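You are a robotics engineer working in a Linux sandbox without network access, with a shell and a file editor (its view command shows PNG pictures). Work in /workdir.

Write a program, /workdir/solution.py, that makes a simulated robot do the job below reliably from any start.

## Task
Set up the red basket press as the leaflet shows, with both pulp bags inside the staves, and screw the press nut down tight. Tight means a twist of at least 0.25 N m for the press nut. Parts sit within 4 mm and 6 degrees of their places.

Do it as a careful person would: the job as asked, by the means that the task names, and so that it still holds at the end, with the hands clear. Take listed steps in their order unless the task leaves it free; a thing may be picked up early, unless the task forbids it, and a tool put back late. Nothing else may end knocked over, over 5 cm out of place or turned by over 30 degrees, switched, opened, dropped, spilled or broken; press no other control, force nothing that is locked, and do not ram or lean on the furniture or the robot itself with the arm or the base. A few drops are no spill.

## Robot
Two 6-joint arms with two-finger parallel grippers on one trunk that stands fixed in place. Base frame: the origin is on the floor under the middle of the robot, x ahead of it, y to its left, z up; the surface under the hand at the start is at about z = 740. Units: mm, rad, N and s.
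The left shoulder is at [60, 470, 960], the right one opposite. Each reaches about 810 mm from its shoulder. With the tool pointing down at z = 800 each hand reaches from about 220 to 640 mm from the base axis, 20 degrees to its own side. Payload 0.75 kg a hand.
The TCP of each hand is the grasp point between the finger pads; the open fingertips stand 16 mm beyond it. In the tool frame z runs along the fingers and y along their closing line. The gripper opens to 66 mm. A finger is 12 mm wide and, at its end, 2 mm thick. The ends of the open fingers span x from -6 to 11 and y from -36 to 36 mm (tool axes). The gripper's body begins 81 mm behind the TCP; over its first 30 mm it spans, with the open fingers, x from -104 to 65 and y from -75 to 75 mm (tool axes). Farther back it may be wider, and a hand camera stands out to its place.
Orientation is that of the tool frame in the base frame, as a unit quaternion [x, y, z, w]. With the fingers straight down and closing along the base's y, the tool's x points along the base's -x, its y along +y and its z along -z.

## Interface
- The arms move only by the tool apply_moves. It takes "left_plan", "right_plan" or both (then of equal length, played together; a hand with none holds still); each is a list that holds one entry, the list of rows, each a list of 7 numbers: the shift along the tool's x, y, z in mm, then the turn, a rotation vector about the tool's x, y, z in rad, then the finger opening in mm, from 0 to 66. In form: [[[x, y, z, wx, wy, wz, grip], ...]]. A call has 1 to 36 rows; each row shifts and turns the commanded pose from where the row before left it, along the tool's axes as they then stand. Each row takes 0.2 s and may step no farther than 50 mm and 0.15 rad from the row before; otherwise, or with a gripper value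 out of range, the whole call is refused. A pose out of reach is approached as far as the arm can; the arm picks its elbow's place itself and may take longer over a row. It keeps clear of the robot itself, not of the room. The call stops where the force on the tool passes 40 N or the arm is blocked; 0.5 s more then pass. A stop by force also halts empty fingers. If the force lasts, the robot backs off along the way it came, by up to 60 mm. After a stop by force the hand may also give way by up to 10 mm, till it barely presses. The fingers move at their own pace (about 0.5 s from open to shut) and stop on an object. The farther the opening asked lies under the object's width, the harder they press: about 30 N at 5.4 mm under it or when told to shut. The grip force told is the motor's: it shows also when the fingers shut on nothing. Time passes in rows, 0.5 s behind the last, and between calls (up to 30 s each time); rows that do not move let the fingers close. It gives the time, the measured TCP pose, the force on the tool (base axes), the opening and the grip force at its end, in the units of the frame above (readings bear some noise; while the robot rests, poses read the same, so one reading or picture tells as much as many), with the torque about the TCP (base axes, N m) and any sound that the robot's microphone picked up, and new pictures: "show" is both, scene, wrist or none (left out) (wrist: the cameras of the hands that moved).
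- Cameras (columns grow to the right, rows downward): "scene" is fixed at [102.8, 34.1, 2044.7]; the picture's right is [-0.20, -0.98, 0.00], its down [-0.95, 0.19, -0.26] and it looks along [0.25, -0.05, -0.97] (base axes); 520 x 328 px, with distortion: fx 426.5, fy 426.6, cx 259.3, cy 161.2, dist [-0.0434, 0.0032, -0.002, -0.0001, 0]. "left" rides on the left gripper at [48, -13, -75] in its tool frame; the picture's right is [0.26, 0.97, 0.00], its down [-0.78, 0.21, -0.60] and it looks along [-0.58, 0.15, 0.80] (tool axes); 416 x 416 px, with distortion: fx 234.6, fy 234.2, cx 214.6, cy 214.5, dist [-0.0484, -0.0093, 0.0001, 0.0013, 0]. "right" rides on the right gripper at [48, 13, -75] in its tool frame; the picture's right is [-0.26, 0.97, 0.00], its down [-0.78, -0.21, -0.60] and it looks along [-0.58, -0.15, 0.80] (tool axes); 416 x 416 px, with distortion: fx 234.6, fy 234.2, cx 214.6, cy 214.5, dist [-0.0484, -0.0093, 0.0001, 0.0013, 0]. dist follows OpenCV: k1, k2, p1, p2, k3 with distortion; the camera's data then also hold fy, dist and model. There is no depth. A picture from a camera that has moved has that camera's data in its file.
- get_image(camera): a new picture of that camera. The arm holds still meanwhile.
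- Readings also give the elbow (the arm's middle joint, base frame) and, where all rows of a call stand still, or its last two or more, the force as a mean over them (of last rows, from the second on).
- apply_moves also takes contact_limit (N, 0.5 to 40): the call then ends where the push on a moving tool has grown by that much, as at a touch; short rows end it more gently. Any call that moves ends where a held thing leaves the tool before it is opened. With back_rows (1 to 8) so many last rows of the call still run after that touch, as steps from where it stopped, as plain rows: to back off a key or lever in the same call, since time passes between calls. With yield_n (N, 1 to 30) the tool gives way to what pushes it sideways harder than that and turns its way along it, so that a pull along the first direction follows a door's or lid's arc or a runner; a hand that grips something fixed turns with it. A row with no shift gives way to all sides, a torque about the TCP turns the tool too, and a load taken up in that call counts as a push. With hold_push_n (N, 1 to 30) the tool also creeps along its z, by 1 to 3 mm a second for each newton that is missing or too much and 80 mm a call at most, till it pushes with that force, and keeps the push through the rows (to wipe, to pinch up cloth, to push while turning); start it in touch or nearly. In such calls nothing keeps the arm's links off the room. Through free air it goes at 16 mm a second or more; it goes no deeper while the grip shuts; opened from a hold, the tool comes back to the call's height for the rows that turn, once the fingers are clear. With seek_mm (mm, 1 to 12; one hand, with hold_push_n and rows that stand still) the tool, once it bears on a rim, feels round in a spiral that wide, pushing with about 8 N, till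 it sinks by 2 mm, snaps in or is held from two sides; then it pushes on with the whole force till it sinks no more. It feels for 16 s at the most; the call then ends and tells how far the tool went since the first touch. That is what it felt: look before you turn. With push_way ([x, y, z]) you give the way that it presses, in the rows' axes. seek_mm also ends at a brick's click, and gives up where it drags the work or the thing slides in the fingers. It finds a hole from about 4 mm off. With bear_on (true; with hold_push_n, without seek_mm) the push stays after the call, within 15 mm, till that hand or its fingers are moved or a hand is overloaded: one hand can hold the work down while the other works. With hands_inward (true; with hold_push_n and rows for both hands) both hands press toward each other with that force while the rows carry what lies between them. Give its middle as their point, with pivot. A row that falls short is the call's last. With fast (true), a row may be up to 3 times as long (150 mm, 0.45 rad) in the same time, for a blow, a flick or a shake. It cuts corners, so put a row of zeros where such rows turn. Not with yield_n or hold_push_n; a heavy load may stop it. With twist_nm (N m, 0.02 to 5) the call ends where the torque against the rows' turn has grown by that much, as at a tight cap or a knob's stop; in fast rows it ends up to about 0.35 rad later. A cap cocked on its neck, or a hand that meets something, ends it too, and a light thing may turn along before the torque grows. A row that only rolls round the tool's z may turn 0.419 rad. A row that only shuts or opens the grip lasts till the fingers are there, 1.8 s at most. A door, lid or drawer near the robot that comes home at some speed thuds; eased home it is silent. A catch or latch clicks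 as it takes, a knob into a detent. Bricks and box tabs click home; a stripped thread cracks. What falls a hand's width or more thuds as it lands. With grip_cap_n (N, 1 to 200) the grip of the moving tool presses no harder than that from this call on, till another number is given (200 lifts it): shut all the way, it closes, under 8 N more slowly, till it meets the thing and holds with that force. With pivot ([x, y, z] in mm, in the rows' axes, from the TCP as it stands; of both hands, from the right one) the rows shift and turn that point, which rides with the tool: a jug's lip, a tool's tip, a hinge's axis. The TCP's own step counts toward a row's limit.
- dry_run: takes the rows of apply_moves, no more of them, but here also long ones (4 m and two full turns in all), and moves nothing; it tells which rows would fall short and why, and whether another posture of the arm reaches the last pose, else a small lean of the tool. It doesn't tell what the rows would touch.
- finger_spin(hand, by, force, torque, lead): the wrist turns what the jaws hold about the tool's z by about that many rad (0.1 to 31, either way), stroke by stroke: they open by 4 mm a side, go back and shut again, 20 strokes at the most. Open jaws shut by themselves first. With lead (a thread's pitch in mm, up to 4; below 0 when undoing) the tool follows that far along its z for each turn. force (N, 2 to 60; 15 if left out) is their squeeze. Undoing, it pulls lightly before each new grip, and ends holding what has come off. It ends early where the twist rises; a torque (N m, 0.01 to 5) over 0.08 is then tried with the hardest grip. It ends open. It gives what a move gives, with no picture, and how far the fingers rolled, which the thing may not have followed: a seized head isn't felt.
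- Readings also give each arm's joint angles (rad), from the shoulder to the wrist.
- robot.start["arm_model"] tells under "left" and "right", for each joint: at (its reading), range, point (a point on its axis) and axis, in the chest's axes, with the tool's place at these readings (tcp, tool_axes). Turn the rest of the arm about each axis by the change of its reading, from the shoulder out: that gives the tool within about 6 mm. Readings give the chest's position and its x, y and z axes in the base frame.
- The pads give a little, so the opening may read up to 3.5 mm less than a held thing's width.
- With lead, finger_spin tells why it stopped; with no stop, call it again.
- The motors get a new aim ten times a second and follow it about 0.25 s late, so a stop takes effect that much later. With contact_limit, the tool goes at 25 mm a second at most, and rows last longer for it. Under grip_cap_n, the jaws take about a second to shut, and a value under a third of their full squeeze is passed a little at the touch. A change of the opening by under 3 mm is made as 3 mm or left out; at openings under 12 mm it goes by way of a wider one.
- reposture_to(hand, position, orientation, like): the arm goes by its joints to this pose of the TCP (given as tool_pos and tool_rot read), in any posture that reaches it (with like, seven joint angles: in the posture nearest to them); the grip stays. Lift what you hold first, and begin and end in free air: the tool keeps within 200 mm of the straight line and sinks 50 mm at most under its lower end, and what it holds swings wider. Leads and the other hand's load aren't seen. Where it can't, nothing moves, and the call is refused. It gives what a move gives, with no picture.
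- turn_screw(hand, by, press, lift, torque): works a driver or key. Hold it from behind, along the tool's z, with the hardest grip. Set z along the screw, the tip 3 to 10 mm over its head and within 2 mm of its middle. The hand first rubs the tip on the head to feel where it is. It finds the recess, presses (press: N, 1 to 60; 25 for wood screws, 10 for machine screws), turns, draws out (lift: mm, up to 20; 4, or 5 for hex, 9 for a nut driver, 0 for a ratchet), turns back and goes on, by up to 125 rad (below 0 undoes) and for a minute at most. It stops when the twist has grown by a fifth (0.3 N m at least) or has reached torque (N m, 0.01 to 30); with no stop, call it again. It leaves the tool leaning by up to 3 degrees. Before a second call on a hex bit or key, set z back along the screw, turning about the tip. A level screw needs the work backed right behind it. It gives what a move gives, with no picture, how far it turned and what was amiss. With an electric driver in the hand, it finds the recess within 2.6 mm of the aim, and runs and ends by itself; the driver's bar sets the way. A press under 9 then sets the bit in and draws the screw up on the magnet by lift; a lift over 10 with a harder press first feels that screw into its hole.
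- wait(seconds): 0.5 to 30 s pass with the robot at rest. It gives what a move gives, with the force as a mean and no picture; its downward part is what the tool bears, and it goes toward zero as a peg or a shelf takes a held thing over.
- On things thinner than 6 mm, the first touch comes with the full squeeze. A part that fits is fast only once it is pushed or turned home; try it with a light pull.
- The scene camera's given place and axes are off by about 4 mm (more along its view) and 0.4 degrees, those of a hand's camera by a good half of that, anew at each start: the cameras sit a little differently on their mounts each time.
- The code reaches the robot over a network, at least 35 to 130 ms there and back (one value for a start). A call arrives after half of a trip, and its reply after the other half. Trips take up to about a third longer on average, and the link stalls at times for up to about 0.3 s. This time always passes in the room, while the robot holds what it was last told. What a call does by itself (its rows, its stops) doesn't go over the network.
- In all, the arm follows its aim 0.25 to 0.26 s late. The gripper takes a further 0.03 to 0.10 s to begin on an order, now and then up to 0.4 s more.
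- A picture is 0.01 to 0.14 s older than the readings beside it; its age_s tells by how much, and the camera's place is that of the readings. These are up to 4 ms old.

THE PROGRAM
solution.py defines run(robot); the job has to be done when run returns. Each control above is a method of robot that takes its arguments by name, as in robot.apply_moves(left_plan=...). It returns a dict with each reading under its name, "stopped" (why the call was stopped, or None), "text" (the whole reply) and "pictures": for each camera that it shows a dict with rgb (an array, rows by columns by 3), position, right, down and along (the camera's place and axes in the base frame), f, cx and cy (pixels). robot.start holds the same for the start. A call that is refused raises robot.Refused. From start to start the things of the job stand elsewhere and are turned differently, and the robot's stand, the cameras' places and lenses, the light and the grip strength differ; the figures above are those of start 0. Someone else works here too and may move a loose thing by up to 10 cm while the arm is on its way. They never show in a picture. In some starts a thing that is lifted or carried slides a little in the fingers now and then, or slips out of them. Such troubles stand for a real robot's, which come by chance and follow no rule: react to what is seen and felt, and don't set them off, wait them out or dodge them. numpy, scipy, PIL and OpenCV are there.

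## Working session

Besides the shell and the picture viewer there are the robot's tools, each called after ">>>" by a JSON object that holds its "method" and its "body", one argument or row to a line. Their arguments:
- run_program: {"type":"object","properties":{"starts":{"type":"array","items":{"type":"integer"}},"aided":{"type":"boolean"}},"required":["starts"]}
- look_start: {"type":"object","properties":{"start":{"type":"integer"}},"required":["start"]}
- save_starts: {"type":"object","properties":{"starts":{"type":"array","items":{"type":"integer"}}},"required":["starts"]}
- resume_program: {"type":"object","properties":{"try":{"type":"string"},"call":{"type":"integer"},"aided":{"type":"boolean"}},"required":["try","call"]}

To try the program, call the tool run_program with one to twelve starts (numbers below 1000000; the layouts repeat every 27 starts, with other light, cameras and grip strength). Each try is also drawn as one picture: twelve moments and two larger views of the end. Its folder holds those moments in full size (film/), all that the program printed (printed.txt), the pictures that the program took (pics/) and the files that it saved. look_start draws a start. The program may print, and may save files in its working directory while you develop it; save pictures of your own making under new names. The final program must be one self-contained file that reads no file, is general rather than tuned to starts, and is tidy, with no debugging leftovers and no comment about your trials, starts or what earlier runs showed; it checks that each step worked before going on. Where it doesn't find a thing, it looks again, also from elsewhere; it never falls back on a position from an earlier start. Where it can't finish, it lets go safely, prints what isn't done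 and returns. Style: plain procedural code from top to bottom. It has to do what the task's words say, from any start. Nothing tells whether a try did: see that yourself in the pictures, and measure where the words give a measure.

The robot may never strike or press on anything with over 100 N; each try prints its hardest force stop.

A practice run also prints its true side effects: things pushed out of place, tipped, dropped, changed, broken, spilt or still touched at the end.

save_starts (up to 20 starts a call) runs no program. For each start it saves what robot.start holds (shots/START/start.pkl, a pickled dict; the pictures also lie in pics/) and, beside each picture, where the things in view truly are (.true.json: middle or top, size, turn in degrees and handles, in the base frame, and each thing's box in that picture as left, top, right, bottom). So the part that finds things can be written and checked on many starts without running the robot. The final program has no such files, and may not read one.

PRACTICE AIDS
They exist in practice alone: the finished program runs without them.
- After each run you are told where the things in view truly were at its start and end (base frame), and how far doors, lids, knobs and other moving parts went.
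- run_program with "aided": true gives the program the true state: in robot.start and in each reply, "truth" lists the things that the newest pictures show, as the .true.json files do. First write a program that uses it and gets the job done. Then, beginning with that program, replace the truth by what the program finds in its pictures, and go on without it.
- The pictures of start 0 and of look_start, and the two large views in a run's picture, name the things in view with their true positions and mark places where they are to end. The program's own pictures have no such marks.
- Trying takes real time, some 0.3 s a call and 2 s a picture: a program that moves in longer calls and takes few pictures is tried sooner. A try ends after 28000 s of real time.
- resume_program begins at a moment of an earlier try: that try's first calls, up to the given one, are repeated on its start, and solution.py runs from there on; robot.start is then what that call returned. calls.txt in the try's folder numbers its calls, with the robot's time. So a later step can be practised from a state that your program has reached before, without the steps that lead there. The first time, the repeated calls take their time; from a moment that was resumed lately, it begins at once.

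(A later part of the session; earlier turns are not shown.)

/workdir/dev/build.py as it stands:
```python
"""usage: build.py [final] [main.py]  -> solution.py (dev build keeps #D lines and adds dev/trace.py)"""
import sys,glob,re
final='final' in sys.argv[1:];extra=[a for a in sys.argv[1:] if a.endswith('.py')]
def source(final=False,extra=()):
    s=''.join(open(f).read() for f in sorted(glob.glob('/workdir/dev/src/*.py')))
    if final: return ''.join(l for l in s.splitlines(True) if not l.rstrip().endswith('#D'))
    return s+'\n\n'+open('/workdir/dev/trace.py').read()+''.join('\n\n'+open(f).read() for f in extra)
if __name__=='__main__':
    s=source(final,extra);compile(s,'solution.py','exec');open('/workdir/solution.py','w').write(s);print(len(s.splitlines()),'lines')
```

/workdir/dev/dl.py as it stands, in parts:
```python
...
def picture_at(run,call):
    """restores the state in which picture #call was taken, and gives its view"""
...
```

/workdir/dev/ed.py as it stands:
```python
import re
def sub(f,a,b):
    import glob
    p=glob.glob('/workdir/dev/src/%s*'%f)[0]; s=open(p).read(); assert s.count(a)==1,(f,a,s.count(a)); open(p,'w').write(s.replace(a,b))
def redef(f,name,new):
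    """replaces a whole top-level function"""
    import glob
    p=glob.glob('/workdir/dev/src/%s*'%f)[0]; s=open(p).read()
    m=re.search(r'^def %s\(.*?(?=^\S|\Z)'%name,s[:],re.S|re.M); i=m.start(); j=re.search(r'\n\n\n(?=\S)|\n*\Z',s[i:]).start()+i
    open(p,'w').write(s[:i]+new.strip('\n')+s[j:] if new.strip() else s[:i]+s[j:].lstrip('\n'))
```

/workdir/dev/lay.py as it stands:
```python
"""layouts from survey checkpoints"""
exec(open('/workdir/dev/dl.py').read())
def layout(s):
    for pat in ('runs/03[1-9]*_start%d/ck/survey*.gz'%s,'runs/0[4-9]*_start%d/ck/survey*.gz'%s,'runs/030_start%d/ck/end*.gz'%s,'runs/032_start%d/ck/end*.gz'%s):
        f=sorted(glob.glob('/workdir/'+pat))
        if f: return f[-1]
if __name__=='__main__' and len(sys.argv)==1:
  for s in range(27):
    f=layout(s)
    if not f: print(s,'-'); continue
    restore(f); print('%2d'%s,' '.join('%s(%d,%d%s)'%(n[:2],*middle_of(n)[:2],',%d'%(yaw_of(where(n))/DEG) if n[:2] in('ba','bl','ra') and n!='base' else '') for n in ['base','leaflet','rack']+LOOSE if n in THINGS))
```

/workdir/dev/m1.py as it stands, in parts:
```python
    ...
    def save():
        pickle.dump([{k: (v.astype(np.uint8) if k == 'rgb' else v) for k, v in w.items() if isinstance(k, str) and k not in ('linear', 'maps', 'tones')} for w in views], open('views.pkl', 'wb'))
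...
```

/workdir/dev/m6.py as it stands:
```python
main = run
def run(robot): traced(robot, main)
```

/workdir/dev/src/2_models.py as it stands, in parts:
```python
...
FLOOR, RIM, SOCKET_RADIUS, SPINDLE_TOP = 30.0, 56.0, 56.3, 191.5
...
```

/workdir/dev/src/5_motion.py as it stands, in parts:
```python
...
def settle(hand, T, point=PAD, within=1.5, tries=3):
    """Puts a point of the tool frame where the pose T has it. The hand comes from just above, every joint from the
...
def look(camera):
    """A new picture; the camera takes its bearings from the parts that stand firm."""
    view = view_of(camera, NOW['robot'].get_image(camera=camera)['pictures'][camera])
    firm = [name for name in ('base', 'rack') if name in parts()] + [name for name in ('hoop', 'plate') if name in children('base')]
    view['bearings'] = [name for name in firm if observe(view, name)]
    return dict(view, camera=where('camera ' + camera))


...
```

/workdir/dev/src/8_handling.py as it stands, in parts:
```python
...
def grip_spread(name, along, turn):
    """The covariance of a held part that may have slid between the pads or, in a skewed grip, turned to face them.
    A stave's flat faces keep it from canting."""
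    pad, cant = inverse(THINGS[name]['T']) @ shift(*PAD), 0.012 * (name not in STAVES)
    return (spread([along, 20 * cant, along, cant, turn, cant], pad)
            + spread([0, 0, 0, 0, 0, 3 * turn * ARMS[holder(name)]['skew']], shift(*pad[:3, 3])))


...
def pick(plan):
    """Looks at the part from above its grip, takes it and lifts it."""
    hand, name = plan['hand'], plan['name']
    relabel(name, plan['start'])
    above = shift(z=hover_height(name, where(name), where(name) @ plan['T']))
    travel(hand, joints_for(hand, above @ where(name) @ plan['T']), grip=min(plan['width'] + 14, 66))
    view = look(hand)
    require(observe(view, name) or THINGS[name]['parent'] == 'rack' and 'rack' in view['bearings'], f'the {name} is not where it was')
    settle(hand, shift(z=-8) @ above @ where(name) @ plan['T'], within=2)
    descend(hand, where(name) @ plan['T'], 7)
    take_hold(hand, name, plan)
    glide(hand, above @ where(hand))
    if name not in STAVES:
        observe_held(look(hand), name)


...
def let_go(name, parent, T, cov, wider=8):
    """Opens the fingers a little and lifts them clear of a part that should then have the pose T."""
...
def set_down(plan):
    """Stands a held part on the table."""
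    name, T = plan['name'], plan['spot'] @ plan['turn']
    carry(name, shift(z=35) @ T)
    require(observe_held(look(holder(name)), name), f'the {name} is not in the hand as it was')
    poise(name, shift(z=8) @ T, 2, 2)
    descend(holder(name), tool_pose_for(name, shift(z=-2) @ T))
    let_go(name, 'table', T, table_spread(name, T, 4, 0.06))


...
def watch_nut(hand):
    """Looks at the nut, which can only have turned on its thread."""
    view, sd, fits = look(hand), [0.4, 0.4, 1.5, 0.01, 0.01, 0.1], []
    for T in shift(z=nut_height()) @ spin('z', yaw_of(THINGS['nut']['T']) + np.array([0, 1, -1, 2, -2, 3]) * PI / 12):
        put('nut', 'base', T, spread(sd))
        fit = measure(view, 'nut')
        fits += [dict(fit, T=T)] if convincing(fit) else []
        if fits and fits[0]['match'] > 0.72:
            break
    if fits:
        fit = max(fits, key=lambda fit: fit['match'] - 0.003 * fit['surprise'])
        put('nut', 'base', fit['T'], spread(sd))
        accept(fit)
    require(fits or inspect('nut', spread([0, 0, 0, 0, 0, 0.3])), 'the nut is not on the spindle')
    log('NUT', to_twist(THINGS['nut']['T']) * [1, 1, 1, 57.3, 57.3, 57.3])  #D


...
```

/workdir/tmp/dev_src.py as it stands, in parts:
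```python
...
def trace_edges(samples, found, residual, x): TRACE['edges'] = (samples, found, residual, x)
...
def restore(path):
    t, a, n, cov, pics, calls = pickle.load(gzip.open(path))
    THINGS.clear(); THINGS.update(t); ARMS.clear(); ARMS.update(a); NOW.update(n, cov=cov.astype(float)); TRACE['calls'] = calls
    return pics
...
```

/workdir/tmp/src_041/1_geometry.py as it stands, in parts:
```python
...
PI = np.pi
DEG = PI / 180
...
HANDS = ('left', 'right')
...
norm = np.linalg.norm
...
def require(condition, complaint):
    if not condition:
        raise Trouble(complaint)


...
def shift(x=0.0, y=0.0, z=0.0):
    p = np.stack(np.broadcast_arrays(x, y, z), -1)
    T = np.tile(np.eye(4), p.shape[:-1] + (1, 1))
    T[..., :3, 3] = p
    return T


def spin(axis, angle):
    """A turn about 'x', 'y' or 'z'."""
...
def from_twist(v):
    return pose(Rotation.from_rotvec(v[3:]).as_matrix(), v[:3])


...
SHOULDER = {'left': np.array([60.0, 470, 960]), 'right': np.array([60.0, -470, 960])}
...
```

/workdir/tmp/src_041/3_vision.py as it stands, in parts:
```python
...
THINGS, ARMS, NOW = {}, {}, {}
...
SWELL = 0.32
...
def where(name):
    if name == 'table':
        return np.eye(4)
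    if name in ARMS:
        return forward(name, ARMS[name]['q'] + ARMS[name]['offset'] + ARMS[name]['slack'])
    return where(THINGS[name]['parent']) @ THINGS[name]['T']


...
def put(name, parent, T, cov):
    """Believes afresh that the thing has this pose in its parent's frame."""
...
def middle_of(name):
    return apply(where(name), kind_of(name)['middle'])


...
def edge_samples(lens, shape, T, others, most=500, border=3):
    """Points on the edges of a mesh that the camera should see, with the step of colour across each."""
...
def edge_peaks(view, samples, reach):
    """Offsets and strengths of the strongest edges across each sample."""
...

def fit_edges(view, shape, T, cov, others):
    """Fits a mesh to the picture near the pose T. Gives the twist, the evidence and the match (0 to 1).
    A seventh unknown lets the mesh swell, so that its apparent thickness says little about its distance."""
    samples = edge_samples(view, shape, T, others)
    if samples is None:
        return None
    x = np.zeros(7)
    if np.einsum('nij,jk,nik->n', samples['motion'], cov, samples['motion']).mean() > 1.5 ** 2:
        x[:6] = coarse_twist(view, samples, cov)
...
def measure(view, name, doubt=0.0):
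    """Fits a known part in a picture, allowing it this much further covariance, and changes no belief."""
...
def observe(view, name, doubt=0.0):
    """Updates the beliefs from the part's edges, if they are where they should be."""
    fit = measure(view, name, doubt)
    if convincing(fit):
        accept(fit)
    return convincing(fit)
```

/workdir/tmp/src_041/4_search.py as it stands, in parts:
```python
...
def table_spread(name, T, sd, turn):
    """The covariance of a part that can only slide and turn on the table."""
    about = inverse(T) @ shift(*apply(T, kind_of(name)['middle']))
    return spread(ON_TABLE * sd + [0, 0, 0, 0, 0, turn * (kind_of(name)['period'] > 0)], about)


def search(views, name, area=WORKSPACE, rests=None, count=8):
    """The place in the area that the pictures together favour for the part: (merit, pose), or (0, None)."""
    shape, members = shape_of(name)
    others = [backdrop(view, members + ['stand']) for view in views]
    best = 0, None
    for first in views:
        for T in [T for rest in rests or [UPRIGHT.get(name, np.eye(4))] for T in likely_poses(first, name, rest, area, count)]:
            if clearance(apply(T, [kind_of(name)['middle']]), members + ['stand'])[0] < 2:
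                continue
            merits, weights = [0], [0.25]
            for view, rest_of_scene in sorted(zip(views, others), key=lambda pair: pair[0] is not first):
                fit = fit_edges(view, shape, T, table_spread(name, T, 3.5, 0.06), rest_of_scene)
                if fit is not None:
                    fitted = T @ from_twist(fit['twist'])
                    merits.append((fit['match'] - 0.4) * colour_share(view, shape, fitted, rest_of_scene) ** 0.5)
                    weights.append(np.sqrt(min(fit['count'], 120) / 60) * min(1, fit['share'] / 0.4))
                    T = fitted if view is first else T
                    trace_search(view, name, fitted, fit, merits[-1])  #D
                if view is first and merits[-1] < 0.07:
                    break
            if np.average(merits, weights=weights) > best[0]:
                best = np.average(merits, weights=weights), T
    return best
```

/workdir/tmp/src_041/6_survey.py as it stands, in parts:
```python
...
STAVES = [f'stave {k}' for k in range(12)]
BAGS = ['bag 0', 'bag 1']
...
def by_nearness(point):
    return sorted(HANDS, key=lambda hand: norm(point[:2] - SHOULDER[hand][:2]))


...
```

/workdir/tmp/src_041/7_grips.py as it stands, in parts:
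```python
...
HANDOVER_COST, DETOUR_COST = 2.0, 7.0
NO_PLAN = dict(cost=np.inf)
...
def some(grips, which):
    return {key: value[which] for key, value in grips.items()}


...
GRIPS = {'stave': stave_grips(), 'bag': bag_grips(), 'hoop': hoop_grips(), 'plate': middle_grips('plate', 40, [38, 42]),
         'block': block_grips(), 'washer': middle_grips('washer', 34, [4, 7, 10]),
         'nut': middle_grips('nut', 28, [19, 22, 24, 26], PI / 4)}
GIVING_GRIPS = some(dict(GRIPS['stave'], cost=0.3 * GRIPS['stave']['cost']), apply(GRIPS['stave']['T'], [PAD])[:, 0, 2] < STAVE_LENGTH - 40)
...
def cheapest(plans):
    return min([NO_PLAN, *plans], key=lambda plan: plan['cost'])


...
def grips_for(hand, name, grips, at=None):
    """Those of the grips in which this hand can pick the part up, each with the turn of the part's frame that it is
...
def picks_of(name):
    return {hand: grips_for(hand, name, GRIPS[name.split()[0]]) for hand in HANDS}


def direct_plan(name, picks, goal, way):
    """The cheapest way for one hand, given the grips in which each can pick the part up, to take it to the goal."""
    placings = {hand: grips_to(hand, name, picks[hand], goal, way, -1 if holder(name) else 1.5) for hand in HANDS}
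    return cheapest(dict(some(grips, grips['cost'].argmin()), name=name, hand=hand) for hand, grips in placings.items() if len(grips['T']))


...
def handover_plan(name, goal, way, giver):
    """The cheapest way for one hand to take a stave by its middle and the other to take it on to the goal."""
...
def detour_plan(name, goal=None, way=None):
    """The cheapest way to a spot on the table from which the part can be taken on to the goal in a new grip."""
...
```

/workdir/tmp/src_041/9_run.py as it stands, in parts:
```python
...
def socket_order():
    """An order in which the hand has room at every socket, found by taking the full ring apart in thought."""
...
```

```bash
cd /workdir; for s in 9 22 25; do echo "== $s"; grep -B12 -A6 -m1 "MISHAP" runs/041_start$s/log.txt | grep -vE "None$|travel|CHECK" | sed 's/  */ /g; s/\[ /[/g; s/ \]/]/g; s/lag \[[^]]*\]//' | cut -c1-120; done; grep -B16 -A3 "MISHAP #502" runs/041_start25/log.txt | grep -vE "None$|travel|CHECK" | sed 's/  */ /g; s/\[ /[/g; s/ \]/]/g; s/lag \[[^]]*\]//' | cut -c1-120
```

```text
== 9
 move#198 left 14  at [583.8 317.1 883.6] F [2.7 -0.3 -2.4] gap 8.7 
PLAN #198 stave 10 left held cost 2.7 t75 z56 w8 -> hand-over t15 z95 w9
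 move#199 left 18  at [354.6 -57. 958.7] F [-4.2 3.8 0.4] gap 8.7 
 move#200 left 22  at [303.4 491.9 1092.7] F [1.4 0.5 0.8] gap 8.7 
 move#201 right 18  at [328.9 -102.9 1038.4] F [1.4 2.2 1.1] gap 31.7 
 picture #202 ['right']
 fit right base n=472 sh=0.52 m=0.77 s=0.5 [0.09 0.18 -0.15 -0.04 -0.04 0.06] sw -0.04 
 fit right rack n=272 sh=0.30 m=0.81 s=1.4 [-0.33 -0. -0.72 -0.09 0.02 0.06] sw -0.01 
MISHAP #202 the stave 10 is not in the hand as it was
 move#203 left 2  at [302.8 491.9 1092.1] F [1.5 -1. 0.9] gap 8.7 
PLAN #203 stave 10 left held cost 2.8 t75 z56 w8 -> hand-over t15 z95 w9
 move#204 left 22  at [345.5 -40.7 951.9] F [-2.4 3. -0.3] gap 8.7 
== 22
 move#106 right 2  at [445.6 95.7 1021.2] F [0. -1.1 0.9] gap 9.0 {'grip_cap_n': 200} 
 shut right stave 5 9.0 9.98039394989523 [0.35 -0.45 -0.68 0. 0. -0.] 26.3
 move#107 left 2  at [443.6 101.6 980.7] F [-2.4 0.5 1.3] gap 31.0 
 move#108 left 10  at [450.5 155.5 979.] F [1.5 -2.4 -1.] gap 31.0 
PLAN #108 stave 5 right held cost 1.1 t80 z95 w9
 move#109 right 11  at [591.5 -59.7 917.6] F [-0.6 0.5 1.1] gap 9.0 
 picture #110 ['right']
 fit right base n=17 sh=0.02 m=0.74 s=0.0 [-0.08 -0.03 -0.03 -0. 0.01 0.01] sw -0.01 NO
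 fit right rack n=52 sh=0.06 m=0.82 s=0.2 [-0.2 0.05 -0.08 -0.01 -0.01 0.05] sw -0.11 
 fit right stave 5 n=94 sh=0.14 m=0.33 s=13.2 [1.79 -4.09 0.13 -1.4 -0.53 -0.17] sw -0.65 NO
 fit right stave 5 n=92 sh=0.14 m=0.33 s=10.7 [1.14 -8.71 -0.85 -3.06 -0.28 -0.19] sw -0.77 NO
MISHAP #110 the stave 5 is not in the hand as it was
 move#111 right 2  at [591.5 -59.7 915.6] F [-0.1 -0.7 1.2] gap 9.0 
PLAN #111 stave 5 right held cost 1.1 t80 z95 w9
 move#112 right 1  at [587.2 -57.7 909.5] F [5.3 2.8 0.2] gap 9.0 
 picture #113 ['right']
== 25
 move#236 left 2  at [504.2 298.2 849.5] F [0.8 -1.7 7.] gap 8.8 {'grip_cap_n': 200} 
 shut left stave 11 8.8 9.90021381648401 [0.14 0.52 -0.99 0. -0. 0.] 32.7
 move#237 left 8  at [504.2 297.6 889.8] F [-0.3 -1.2 -2.] gap 8.8 
PLAN #237 stave 11 left held cost 1.7 t15 z94 w8
 move#238 left 38  at [406.3 33.3 934.6] F [-2.6 3.4 -0.6] gap 8.8 
 move#239 left 38  at [411.1 28. 916.5] F [-3. 3.3 0.] gap 8.8 
 picture #240 ['left']
 fit left base n=326 sh=0.36 m=0.66 s=0.2 [0.22 -0.03 0.37 -0.02 -0.03 -0.03] sw 0.02 
 fit left stave 11 n=93 sh=0.33 m=0.43 s=3.8 [-0.88 -2.41 -2.03 -0.83 0.54 -0.12] sw -0.12 NO
 fit left stave 11 n=81 sh=0.24 m=0.45 s=5.5 [-0.62 -15.97 3.69 -12.57 0.46 -0.09] sw 0.14 NO
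MISHAP #240 the stave 11 is not in the hand as it was
 move#241 left 2  at [411.3 27.4 916.5] F [-3.9 4.2 -0.4] gap 8.8 
 move#242 left 14  at [412.6 26.2 992.9] F [-4.1 5.6 -2.3] gap 8.8 
PLAN #242 stave 11 left held cost 1.7 t15 z94 w8
 move#243 left 9  at [406.8 27.6 918.9] F [4.6 -4.1 0.7] gap 8.8 
== seated [-1.5 -1.9 -0. 0.1 0.1 -0.2] sd [0.24 0.49 0.39 0.26 0.23 0.85]
STEP the plate
PLAN #497 plate right pick cost 0.7 t30 z38 w39
 move#498 right 17  at [333.6 -172.9 828.6] F [0.3 -0.3 0.9] gap 54.0 
 picture #499 ['right']
 fit right base n=100 sh=0.11 m=0.66 s=0.5 [0.16 0.44 0.54 0.06 -0.05 0.03] sw 0.12 
 fit right rack n=49 sh=0.15 m=0.58 s=0.1 [-0.44 -0.04 0.07 0. 0.01 0.05] sw -0.02 
 fit right plate n=273 sh=0.52 m=0.79 s=0.2 [0.75 -0.85 0.09 -0.04 -0.03 -0.] sw -0.05 
 move#500 right 7  at [331.1 -175.5 817.3] F [0.3 -0.1 1.6] gap 54.0 
 settle right 0 [1.17 0.52 -0.73]
 move#501 right 6  at [330.7 -174.8 786.1] F [0.6 -0.5 0.3] gap 54.0 
 move#502 right 2  at [330.5 -175. 785.7] F [-0.8 -0.3 0.6] gap 0.0 {'grip_cap_n': 200} 
 shut right plate 0.0 39.83840289675777 [0.61 -1.36 -0.95 0. 0.01 0.01] 25.5
MISHAP #502 the fingers did not shut on the plate
 move#503 right 2  at [330.3 -175.2 785.6] F [-0.8 1.1 0.5] gap 14.0 
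 move#504 right 8  at [329.7 -175.7 825.1] F [0.4 -0.6 -2.1] gap 14.0 
```

```bash
cd /workdir; grep -A22 "MISHAP #502" runs/041_start25/log.txt | grep -E "picture|find|plate" | cut -c1-100; python dev/ov.py 041_start22 -s 1.2 110 113; cp tmp/m.png tmp/a.png; python dev/ov.py 041_start25 -s 1.2 240 244 ; python - <<'E'
from PIL import Image
a=Image.open('/workdir/tmp/a.png');b=Image.open('/workdir/tmp/m.png');W=Image.new('RGB',(a.width+b.width,a.height));W.paste(a,(0,0));W.paste(b,(a.width,0));W.save('/workdir/tmp/m.png')
E
```

```text
MISHAP #502 the fingers did not shut on the plate
  picture #506 ['right']
   fit right plate n=313 sh=0.68 m=0.14 s=8.4 [ 0.93 -1.18  6.17 -4.64  3.35  0.49] sw 0.04 NO
  picture #508 ['left']
   fit left plate n=223 sh=0.58 m=0.18 s=6.5 [ 6.13  0.88 -5.07  0.36  1.17 -1.71] sw -0.02 NO
  picture #511 ['scene']
```

View /workdir/tmp/m.png

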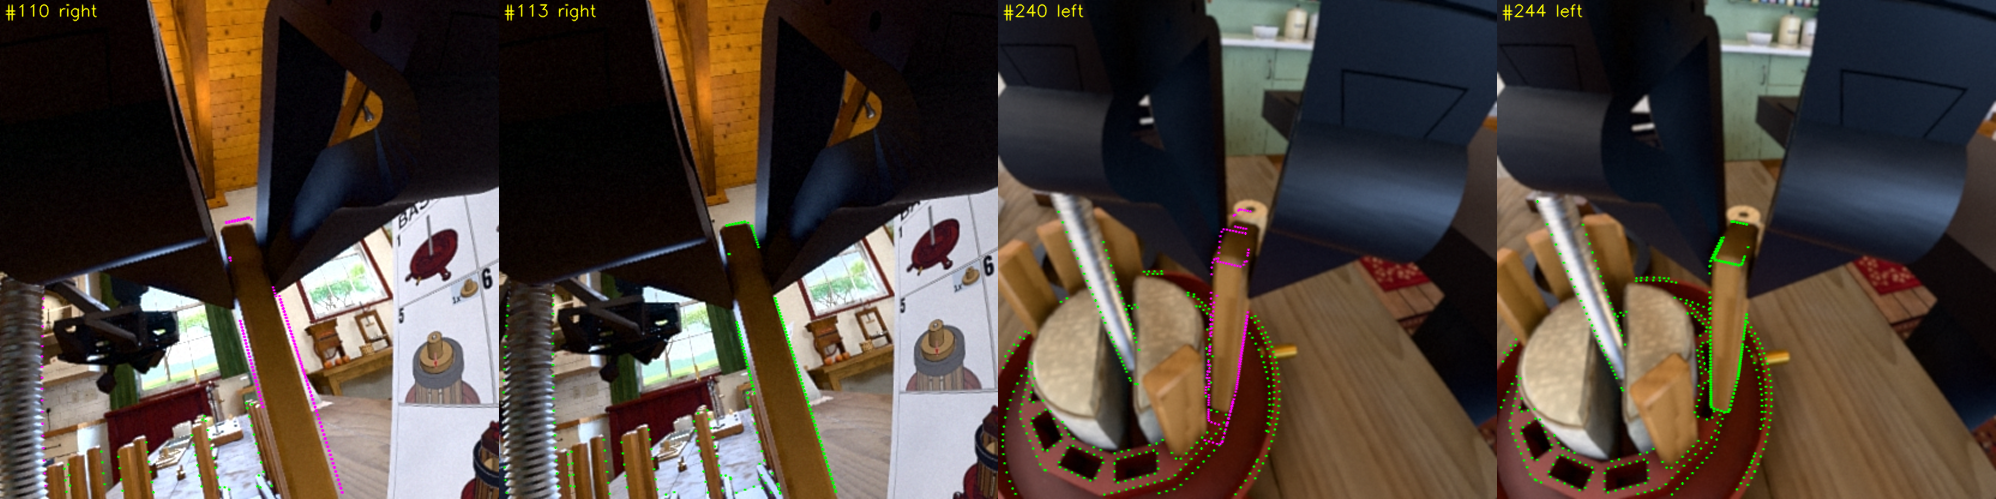

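```bash
cd /workdir; export OMP_NUM_THREADS=1 OPENBLAS_NUM_THREADS=1; python - <<'E'
exec(open('dev/dl.py').read())
orig=coarse_twist
for run,call,name in (('041_start22',110,'stave 5'),('041_start22',113,'stave 5'),('041_start25',240,'stave 11'),('041_start25',244,'stave 11')):
    v=picture_at(run,call); print(run,call)
    for sd in ((0.8,0.025),(4,0.15)):
        out=[]
        for k in range(4):
            coarse_twist=orig if k<3 else (lambda *a: np.zeros(6))
            f=measure(v,name,grip_spread(name,*sd)); out.append('m%.2f s%.0f %s'%(f['match'],f['surprise'],(f['twist']*[1,1,1,57,57,57]).round(0)[:5]))
        print('  ',sd,' | '.join(out))
E
```

```text
041_start22 110
   (0.8, 0.025) m0.80 s0 [ 0.  1. -0.  1. -0.] | m0.34 s13 [ 2. -4.  0. -1. -1.] | m0.81 s0 [ 0.  1. -0.  1. -0.] | m0.80 s0 [ 0.  1. -0.  1. -0.]
   (4, 0.15) m0.80 s0 [ 0.  1. -0.  1. -0.] | m0.81 s0 [ 0.  1. -0.  1. -0.] | m0.80 s0 [ 0.  1. -0.  1. -0.] | m0.79 s0 [ 0.  1. -0.  1. -0.]
041_start22 113
   (0.8, 0.025) m0.82 s1 [ 0. -1. -0. -0.  0.] | m0.83 s1 [-0. -1. -0. -0.  0.] | m0.82 s1 [ 0. -0. -0.  0.  0.] | m0.82 s1 [ 0. -0. -0.  0.  0.]
   (4, 0.15) m0.82 s0 [ 0. -0. -0.  0.  0.] | m0.77 s0 [ 0. -1. -0.  0.  0.] | m0.82 s0 [ 0. -0. -0.  0.  0.] | m0.82 s0 [ 0. -0. -0.  0.  0.]
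041_start25 240
   (0.8, 0.025) m0.47 s8 [-1. -7. -2. -3.  1.] | m0.58 s4 [-1.  1. -2.  1.  1.] | m0.51 s4 [-1.  1. -2.  1.  1.] | m0.73 s1 [-0. -0.  0.  0.  0.]
   (4, 0.15) m0.44 s4 [ -0. -16.   4. -12.   0.] | m0.47 s6 [ -1. -15.   5. -12.   0.] | m0.44 s4 [  1. -18.   5. -12.  -0.] | m0.72 s2 [-0. -0.  0.  0.  0.]
041_start25 244
   (0.8, 0.025) m0.66 s3 [-0.  0. -0.  1.  0.] | m0.69 s2 [-0. -0.  0.  0.  0.] | m0.72 s2 [-0. -0.  0.  0.  0.] | m0.74 s1 [-0. -0.  0.  0.  0.]
   (4, 0.15) m0.63 s10 [ 0. -4. 11. -4. -0.] | m0.64 s3 [-0. -0.  1.  1.  0.] | m0.65 s3 [-0. -0.  1.  1.  0.] | m0.74 s1 [-0. -0.  0.  0.  0.]
```

```bash
cd /workdir; python - <<'E'
exec(open('dev/ed.py').read())
redef('3','fit_edges','''def close_fit(view, shape, T, cov, others, twist):
    """Draws a mesh from a twist off the pose T onto the nearest edges. Gives the twist, the evidence and the match
    (0 to 1). A seventh unknown lets the mesh swell, so that its apparent thickness says little about its distance."""
    x, cov = np.r_[twist, 0], block_diag(cov, SWELL ** 2)
    for reach, widths in ((5, (2, 1.5, 1.2, 1)), (3, (1, 0.8, 0.7, 0.7))):
        samples = edge_samples(view, shape, T @ from_twist(x[:6]), others, 900)
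        if samples is None:
            return None
        offsets, heights = edge_peaks(view, samples, reach)
        J = np.einsum('ni,nij->nj', samples['across'], np.dstack([samples['motion'], samples['swell']]))
        offsets = offsets + (J[:, :6] @ x[:6])[:, None]
        merit = heights ** 2 / (heights ** 2 + 0.12 ** 2) * np.sqrt(heights / (heights.max(1, keepdims=True) + 1e-9))
        for width in widths:
            like = merit * np.exp(-0.5 * ((offsets - (J @ x)[:, None]) / width) ** 2)
            total = like.sum(1)
            found = total / (total + 0.15)
            weight = found * samples['trust'] / width ** 2 / 3
            information, pull = J.T @ (J * weight[:, None]), J.T @ (weight * (like * offsets).sum(1) / (total + 1e-12))
            scaled = np.linalg.solve(np.eye(7) + information @ cov, pull)
            x = cov @ scaled
    shared = information[:6, 6] / (information[6, 6] + SWELL ** -2)
    trace_edges(samples, found, (like * offsets).sum(1) / (total + 1e-12) - J @ x, x)  #D
    return dict(twist=x[:6], information=information[:6, :6] - np.outer(shared, information[6, :6]), pull=pull[:6] - shared * pull[6],
                match=np.average(found, weights=samples['trust']), surprise=x @ scaled, count=len(found),
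                share=samples['share'], uv=samples['uv'])


def best_fit(fits):
    return max(filter(None, fits), key=lambda fit: fit['match'] - 0.003 * fit['surprise'] - 1.5 / fit['count'], default=None)


def fit_edges(view, shape, T, cov, others, likely=True):
    """Fits a mesh to the picture from the pose T, if that is likely, and from the best of many poses round it."""
    samples = edge_samples(view, shape, T, others)
    if samples is None:
        return None
    wide = np.einsum('nij,jk,nik->n', samples['motion'], cov, samples['motion']).mean() > 1.5 ** 2
    twists = [np.zeros(6)] * int(likely or not wide) + ([coarse_twist(view, samples, cov)] if wide else [])
    return best_fit(close_fit(view, shape, T, cov, others, twist) for twist in twists)
''')
sub('4',"table_spread(name, T, 3.5, 0.06), rest_of_scene)","table_spread(name, T, 3.5, 0.06), rest_of_scene, False)")
sub('8',"fit = max(fits, key=lambda fit: fit['match'] - 0.003 * fit['surprise'])","fit = best_fit(fits)")
E
grep -A40 "MISHAP #502" runs/041_start25/log.txt | grep -E "picture|find" | cut -c1-100; sed -n '496,503p' runs/041_start25/calls.txt; python dev/ov.py 041_start25 -s 1.2 499 506 513
```

```text
  picture #506 ['right']
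  picture #508 ['left']
  picture #511 ['scene']
  picture #513 ['right']
  find plate 0.33 (array([277., -98., 740.]), 0)
  picture #515 ['right']
496 1102.9 s apply_moves
497 1103.1 s get_image
498 1109.5 s apply_moves
499 1109.6 s get_image
500 1111.9 s apply_moves
501 1113.7 s apply_moves
502 1115.1 s apply_moves
503 1116.1 s apply_moves
```

View /workdir/tmp/m.png

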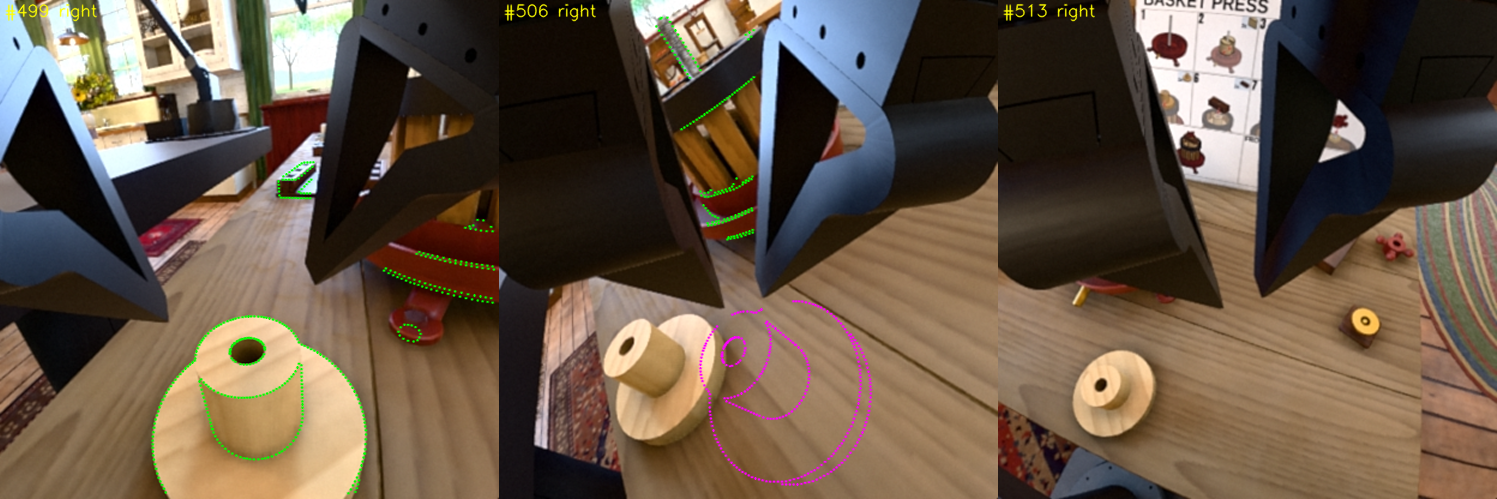

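```bash
cd /workdir; grep -h "MISHAP" runs/0[234]*/log.txt 2>/dev/null | sed 's/MISHAP #[0-9]* //; s/ [0-9]\+/ N/g; s/left\|right/X/g' | cut -c1-90 | sort | uniq -c | sort -rn; grep -l "left the tool" runs/*/log.txt | while read f; do echo $f $(grep -B60 -m1 "left the tool" $f | grep -E "^PLAN|TURNING" | tail -1 | cut -c1-60); done; echo; grep -h "^PLAN" runs/0[34]*/log.txt | grep " pick " | awk '{print $3}' | sort | uniq -c
```

```text
     21 no hand can bring the block to its place
     17 the stave N would not go in
     17 the stave N is not in the hand as it was
      8 no hand can bring the bag N to its place
      7 the nut is not on the spindle
      7 the fingers did not get round the stave N
      7 the X arm has no clear way
      6 the nut does not go down its thread and get tight
      5 the stave N does not sit in its place
      4 the bag N is not where it was
      4 the X arm was stopped (stopped in row N (X hand): the force on the tool passed its limit a
      3 the block would not go in
      2 the X arm was stopped (stopped in row N (X hand): the held thing X the tool; the commanded
      1 the stave N is not where it was
      1 the nut is not where it was let go
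      1 the nut is not where it was
      1 the fingers did not shut on the plate
      1 the block is not where it was
runs/027_start1/log.txt
runs/032_start12/log.txt PLAN #585 block right held cost 0.0 t15 z18 w35
runs/032_start15/log.txt TURNING [('left', np.float64(8.1), 50, -45), ('right', np.fl
runs/032_start18/log.txt PLAN #465 plate right pick cost 0.9 t30 z38 w40
runs/032_start21/log.txt TURNING [('left', np.float64(7.8), 45, -45), ('right', np.fl
runs/035_start6/log.txt
runs/036_start10/log.txt TURNING right [1.18 1.18] tilt 19.895102975711875 w 58.0 [ 0
runs/037_start21/log.txt TURNING left cost 2.9 tilt 40 w 58 sweep 90 [-0.91 0.67 1.
runs/041_start1/log.txt TURNING right cost 5.5 tilt 29 w 27 sweep 75 [ 0.64 0.5 1

     50 bag
     10 block
     11 hoop
     14 nut
     13 plate
    206 stave
      8 washer
```

```bash
cd /workdir; cat dev/p1.py; export OMP_NUM_THREADS=1 OPENBLAS_NUM_THREADS=1; (time python dev/p1.py -k stave 24 26) > tmp/a.txt 2>&1 & python dev/p1.py -k stave 2 13 > tmp/b.txt 2>&1; wait; cat tmp/a.txt tmp/b.txt
```

```text
"""p1.py [-k kinds] starts: offline planning of the whole job on a survey checkpoint"""
exec(open('/workdir/dev/dl.py').read())
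exec('def layout'+open('/workdir/dev/lay.py').read().split('def layout')[1].split('if __name__')[0])
args=sys.argv[1:]; only=None
if args[0]=='-k': only=args[1].split(','); args=args[2:]
def offline(s):
    f=layout(s)
    if not f: return
    restore(f); NOW.update({'unknown up to':0,'seated':[]}); out=[]
    t0=time.time()
    if only and 'stave' not in only: globals()['socket_order']=lambda: range(12)
    for label,step,*a in steps():
        if not a:
            if only and 'turn' not in only: continue
            try:
                put('nut','base',shift(z=185),np.eye(6))
                for firm in (False,True):
                    p=turning_plan(firm); out.append('%s%d/%.0f'%(p['hand'][0],p['sweep']/DEG+.5,p['cost']))
            except Trouble as e: out.append('TURN!')
            continue
        names,seat=a; k=names[0].split()[0]
        if names[0] not in THINGS: out.append(k+'?'); continue
        p=dict(name=candidates(names)[0])
        if not only or k in only:
            try: p=best_plan(candidates(names),where('base')@seat,SEATING[k]['way'])
            except Trouble: out.append(k+':NONE')
            else: out.append(('' if k=='stave' else k+':')+p['hand'][0]+('H' if 'take' in p else 'T' if 'spot' in p else '')+'%.0f'%p['cost']+('s%d'%round(p['skew']/DEG) if p.get('skew') else ''))
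        put(p['name'],'base',seat,np.eye(6)); NOW['seated'].append(p['name'])
    print('%2d'%s,' '.join(out),'%.0fs'%(time.time()-t0),flush=True)
for r in args: offline(int(r))
24 lH6 l4 lH4 l2 l3 l2 l1 l0 l2 lT11 lT11 l12 38s
26 lH6 l4 lH4 lH4 r1 lH9 r8 r1 r2 r9 lH17 lT11 84s

real	2m3.377s
user	2m1.239s
sys	0m0.939s
 2 lH6 l4 lH5 l3 l2 l2 l1 l0 l2 l1 lH17 l12 42s
13 lH25 l2 l1 l1 lH6 lH6 lH4 lH8 lH6 lH6 l3 l9 72s
```

```bash
cd /workdir; cat dev/p2.py; export OMP_NUM_THREADS=1 OPENBLAS_NUM_THREADS=1; cat > dev/p3.py <<'E'
"""p3.py START: with the far column alone in the rack, the cost of each of its staves for each socket"""
exec(open('/workdir/dev/dl.py').read())
exec('def layout'+open('/workdir/dev/lay.py').read().split('def layout')[1].split('if __name__')[0])
restore(layout(int(sys.argv[1]))); NOW.update({'unknown up to':0,'seated':[]})
for b,y in zip(BAGS,(0,PI)): put(b,'base',spin('z',y)@shift(z=FLOOR),np.eye(6))
order=socket_order(); print(order)
def tl(g): return '%s%d'%('n' if g['width']>15 else 'w',round(np.arccos(-g['T'][2,2])/DEG*-np.sign(g['T'][2,0]+1e-9)))
far=sorted(STAVES,key=lambda n:-norm(where(n)[:2,3]-SHOULDER['left'][:2]))
for n in far[:5]:
    o=[]
    for alone in (0,1):
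        for m in STAVES: THINGS[m]['lost']=bool(alone and m!=n)
        for nm,G in (('pick',GRIPS['stave']),('give',GIVING_GRIPS)):
            for h in HANDS:
                g=grips_for(h,n,G)
                if len(g['T']): b=some(g,g['cost'].argmin()); o.append('%s-%s %d:%s/%.0f'%(nm,h[0],len(g['T']),tl(b),b['cost']))
        o.append('|')
    print(n,where(n)[:2,3].round(),*o)
E
for s in 24 26 2; do python dev/p3.py $s; done
```

```text
"""p2.py start: the stave plans in detail"""
exec(open('/workdir/dev/dl.py').read())
exec('def layout'+open('/workdir/dev/lay.py').read().split('def layout')[1].split('if __name__')[0])
restore(layout(int(sys.argv[1]))); NOW.update({'unknown up to':0,'seated':[]})
for b,y in zip(BAGS,(0,PI)): put(b,'base',spin('z',y)@shift(z=FLOOR),np.eye(6))
t = lambda g: 't%d z%d w%d' % (round(np.arccos(-g['T'][2, 2]) / DEG * -np.sign(g['T'][2, 0] + 1e-9)), round(apply(g['T'], PAD)[2]), g['width'])
way=SEATING['stave']['way']
for k in socket_order():
    goal=where('base')@SOCKETS[k]; s=''
    for h in HANDS:
        g=grips_to(h,'stave 0',GRIPS['stave'],goal,way)
        s+=' | '+h[0]+(' %.1f %s'%(g['cost'].min(),t(some(g,g['cost'].argmin()))) if len(g['T']) else ' -')
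    p=best_plan(candidates(STAVES),goal,way)
    print('sock',k,s,'=>',p['name'],middle_of(p['name'])[:2].round(),p['hand'][0],t(p),'H '+t(p['take']) if 'take' in p else 'T' if 'spot' in p else '','%.1f'%p['cost'])
    put(p['name'],'base',SOCKETS[k],np.eye(6)); NOW['seated'].append(p['name'])
[11, 0, 10, 5, 4, 9, 1, 2, 3, 8, 7, 6]
stave 11 [654. 331.] pick-l 52:n20/3 give-l 2:n35/9 | pick-l 74:n20/3 give-l 18:n20/1 |
stave 10 [635. 284.] pick-l 42:n20/3 give-l 1:n35/10 | pick-l 53:n20/3 give-l 12:n20/1 |
stave 9 [617. 238.] pick-l 41:n20/3 give-l 1:n35/10 | pick-l 52:n20/3 give-l 12:n20/1 |
stave 8 [592. 355.] pick-l 210:w10/0 give-l 39:w10/0 | pick-l 280:w10/0 give-l 72:w10/0 |
stave 7 [574. 309.] pick-l 227:w10/0 give-l 47:w10/0 | pick-l 245:w10/0 give-l 65:w10/0 |
[1, 2, 0, 3, 11, 4, 5, 6, 7, 8, 9, 10]
stave 9 [573.  27.] pick-l 54:n40/4 pick-r 20:w55/4 give-l 2:n40/7 give-r 3:w45/5 | pick-l 139:n40/4 pick-r 20:w55/4 give-l 27:n40/1 give-r 3:w45/5 |
stave 10 [591.  74.] pick-l 64:n35/4 pick-r 3:w70/14 give-l 2:n35/7 | pick-l 140:n35/4 pick-r 3:w70/12 give-l 29:n35/1 |
stave 11 [609. 121.] pick-l 59:n30/4 give-l 2:n35/7 | pick-l 96:n30/4 give-l 23:n30/1 |
stave 6 [511.  51.] pick-l 132:n25/3 pick-r 97:w45/2 give-l 5:n35/7 give-r 27:w80/1 | pick-l 292:n25/3 pick-r 97:w45/2 give-l 68:n25/1 give-r 27:w80/1 |
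stave 7 [529.  98.] pick-l 238:n20/3 pick-r 54:w85/5 give-l 39:w50/4 give-r 14:w80/4 | pick-l 325:w55/3 pick-r 54:w85/3 give-l 81:n20/1 give-r 14:w75/4 |
[11, 0, 10, 5, 4, 9, 1, 2, 3, 8, 7, 6]
stave 9 [648. 224.] pick-l 74:n30/4 give-l 2:n35/7 | pick-l 167:n30/4 give-l 35:n30/1 |
stave 10 [650. 274.] pick-l 86:n25/3 give-l 2:n35/8 | pick-l 175:n25/3 give-l 39:n25/1 |
stave 11 [653. 324.] pick-l 77:n20/3 give-l 2:n35/8 | pick-l 127:n20/3 give-l 30:n20/1 |
stave 6 [582. 227.] pick-l 210:w25/0 give-l 23:w20/1 | pick-l 385:w25/0 give-l 94:w25/0 |
stave 7 [584. 277.] pick-l 284:w15/0 give-l 52:w15/0 | pick-l 381:w15/0 give-l 97:w15/0 |
```

```bash
cd /workdir; export OMP_NUM_THREADS=1 OPENBLAS_NUM_THREADS=1; python - <<'E'
exec(open('dev/ed.py').read())
redef('7','best_plan','''def remoteness(name):
    """How glad one should be to get a stave placed: those at the end of the arms' reach suit only a few sockets."""
    nearest = norm(middle_of(name)[:2] - SHOULDER[by_nearness(middle_of('rack'))[0]][:2])
    return np.clip((nearest - 550) / 10, 0, 9) if THINGS[name]['parent'] == 'rack' else 0


def best_plan(names, goal, way):
    """Which of the parts to take to the goal, and how; the remote and the earlier ones are preferred."""
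    remote = sorted((name for name in names if remoteness(name) > 2), key=remoteness, reverse=True)[:3]
    plans = []
    for count, name in enumerate(remote + [name for name in names if name not in remote], -len(remote)):
        ways = [direct_plan(name, picks_of(name), goal, way)]
        if name in STAVES and ways[0]['cost'] > HANDOVER_COST + 1.5:
            ways += [handover_plan(name, goal, way, giver) for giver in HANDS]
        plans += [dict(plan, cost=plan['cost'] - remoteness(name)) for plan in ways]
        if name in STAVES and count >= 0 and cheapest(plans)['cost'] < 4 + 2 * count:
            break
    if cheapest(plans)['cost'] > DETOUR_COST + (14 if names[0] in STAVES else 5):
        plans += [detour_plan(name, goal, way) for name in names[:2]]
    require(cheapest(plans) is not NO_PLAN, f'no hand can bring the {names[0]} to its place')
    return cheapest(plans)
''')
sub('8',"""    settle(hand, shift(z=-8) @ above @ where(name) @ plan['T'], within=2)
""","""    settle(hand, shift(z=-8) @ above @ where(name) @ plan['T'], within=2)
    require(THINGS[name]['parent'] == 'rack' or observe(look(hand), name), f'the {name} is not where it was')
""")
E
sed -i "s/+'%.0f'%p\['cost'\]+/+'%.0f'%(p['cost']+(0 if 'spot' in p else remoteness(p['name'])))+'*'*int(remoteness(p['name'])>2)+/" dev/p1.py
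python dev/p1.py -k stave 24 26 > tmp/a.txt 2>&1 & python dev/p1.py -k stave 2 13 > tmp/b.txt 2>&1; wait; cat tmp/a.txt tmp/b.txt
```

```text
24 l10* l4 lH4 l3* l3 l2 l1 l0 l2 l1 l0 l12* 56s
26 lH6 r6* r2* r3* lH3 lH4 lH4 r1 r1 lH9* lH17* lH24* 112s
 2 l7* l4 lH4 l3* l3* l2 l1 l0 l2 l1 l0 l12* 63s
13 lH25 l3* l4* l2* lH6 lH6 lH4 lH5 lH4 lH5 l3 l6 77s
```

```bash
cd /workdir; export OMP_NUM_THREADS=1 OPENBLAS_NUM_THREADS=1; python - <<'E'
exec(open('dev/ed.py').read())
sub('7',"np.clip((nearest - 550) / 10, 0, 9)","np.clip((nearest - 550) / 14, 0, 7)")
sub('7',"DETOUR_COST + (14 if names[0] in STAVES else 5):\n        plans += [detour_plan(name, goal, way) for name in names[:2]]","DETOUR_COST + 3:\n        plans += [detour_plan(name, goal, way) for name in names[:2]]")
sub('8',"let_go(name, 'table', T, table_spread(name, T, 4, 0.06))","let_go(name, 'table', T, table_spread(name, T, 4, 0.06), 14 + 16 * (name in STAVES))")
E
python dev/p1.py -k stave,bag,block 24 26 19 > tmp/a.txt 2>&1 & python dev/p1.py -k stave,bag,block 2 16 21 > tmp/b.txt 2>&1; wait; cat tmp/a.txt tmp/b.txt
```

```text
24 bag:l6 bag:l6 lH6 l4 lH5 l3* l3 l2 l1 l0 l2 l1 lT11* l12* block:r7s-11 59s
26 bag:r3 bag:r10 lH6 r6* r2* r3* lH3 lH4 lH4 r1 r1 lH9* lH17* lT11* block:r12 114s
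19 bag:l3 bag:l8 l3* lH4 l1 l0 l0 l0 l0 l0 l0 l0 l0 l0 block:r7s-11 50s
 2 bag:l5 bag:l6 l7* l4 lH4 l3* l2 l2 l1 l0 l2 l1 l0 l12* block:r8 62s
16 bag:r4 bag:rT14 lH11* r3* r7* lH3* r4 lH3 lH3 r1 lH4 r2 r0 r3 block:r1 80s
21 bag:l5 bag:l7 l7* lH4 l2 l2 l0 l1 l1 l1 l0 l1 l0 l1 block:r7 48s
```

```bash
cd /workdir; export OMP_NUM_THREADS=1 OPENBLAS_NUM_THREADS=1; python - <<'E'
exec(open('dev/ed.py').read())
redef('7','best_plan','''def best_plan(names, goal, way):
    """Which of the parts to take to the goal, and how; the remote and the earlier ones are preferred."""
    remote = sorted((name for name in names if remoteness(name) > 2), key=remoteness, reverse=True)[:3]
    best, least = NO_PLAN, np.inf
    for count, name in enumerate(remote + [name for name in names if name not in remote], -len(remote)):
        plan = direct_plan(name, picks_of(name), goal, way)
        if name in STAVES and plan['cost'] > HANDOVER_COST + 1.5:
            plan = cheapest([plan] + [handover_plan(name, goal, way, giver) for giver in HANDS])
        if plan['cost'] - remoteness(name) < least:
            best, least = plan, plan['cost'] - remoteness(name)
        if name in STAVES and count >= 0 and least < 4 + 2 * count:
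            break
    if best['cost'] > DETOUR_COST + 5:
        best = cheapest([best] + [detour_plan(name, goal, way) for name in names[:2]])
    require(best is not NO_PLAN, f'no hand can bring the {names[0]} to its place')
    return best
''')
E
python dev/p1.py -k stave 26 ; python dev/build.py dev/m6.py
```

```text
26 lH6 r13* r7* r7* lH3 lH4 lH4 r1 r2 lH11* lT11* lT11* 104s
2078 lines
```

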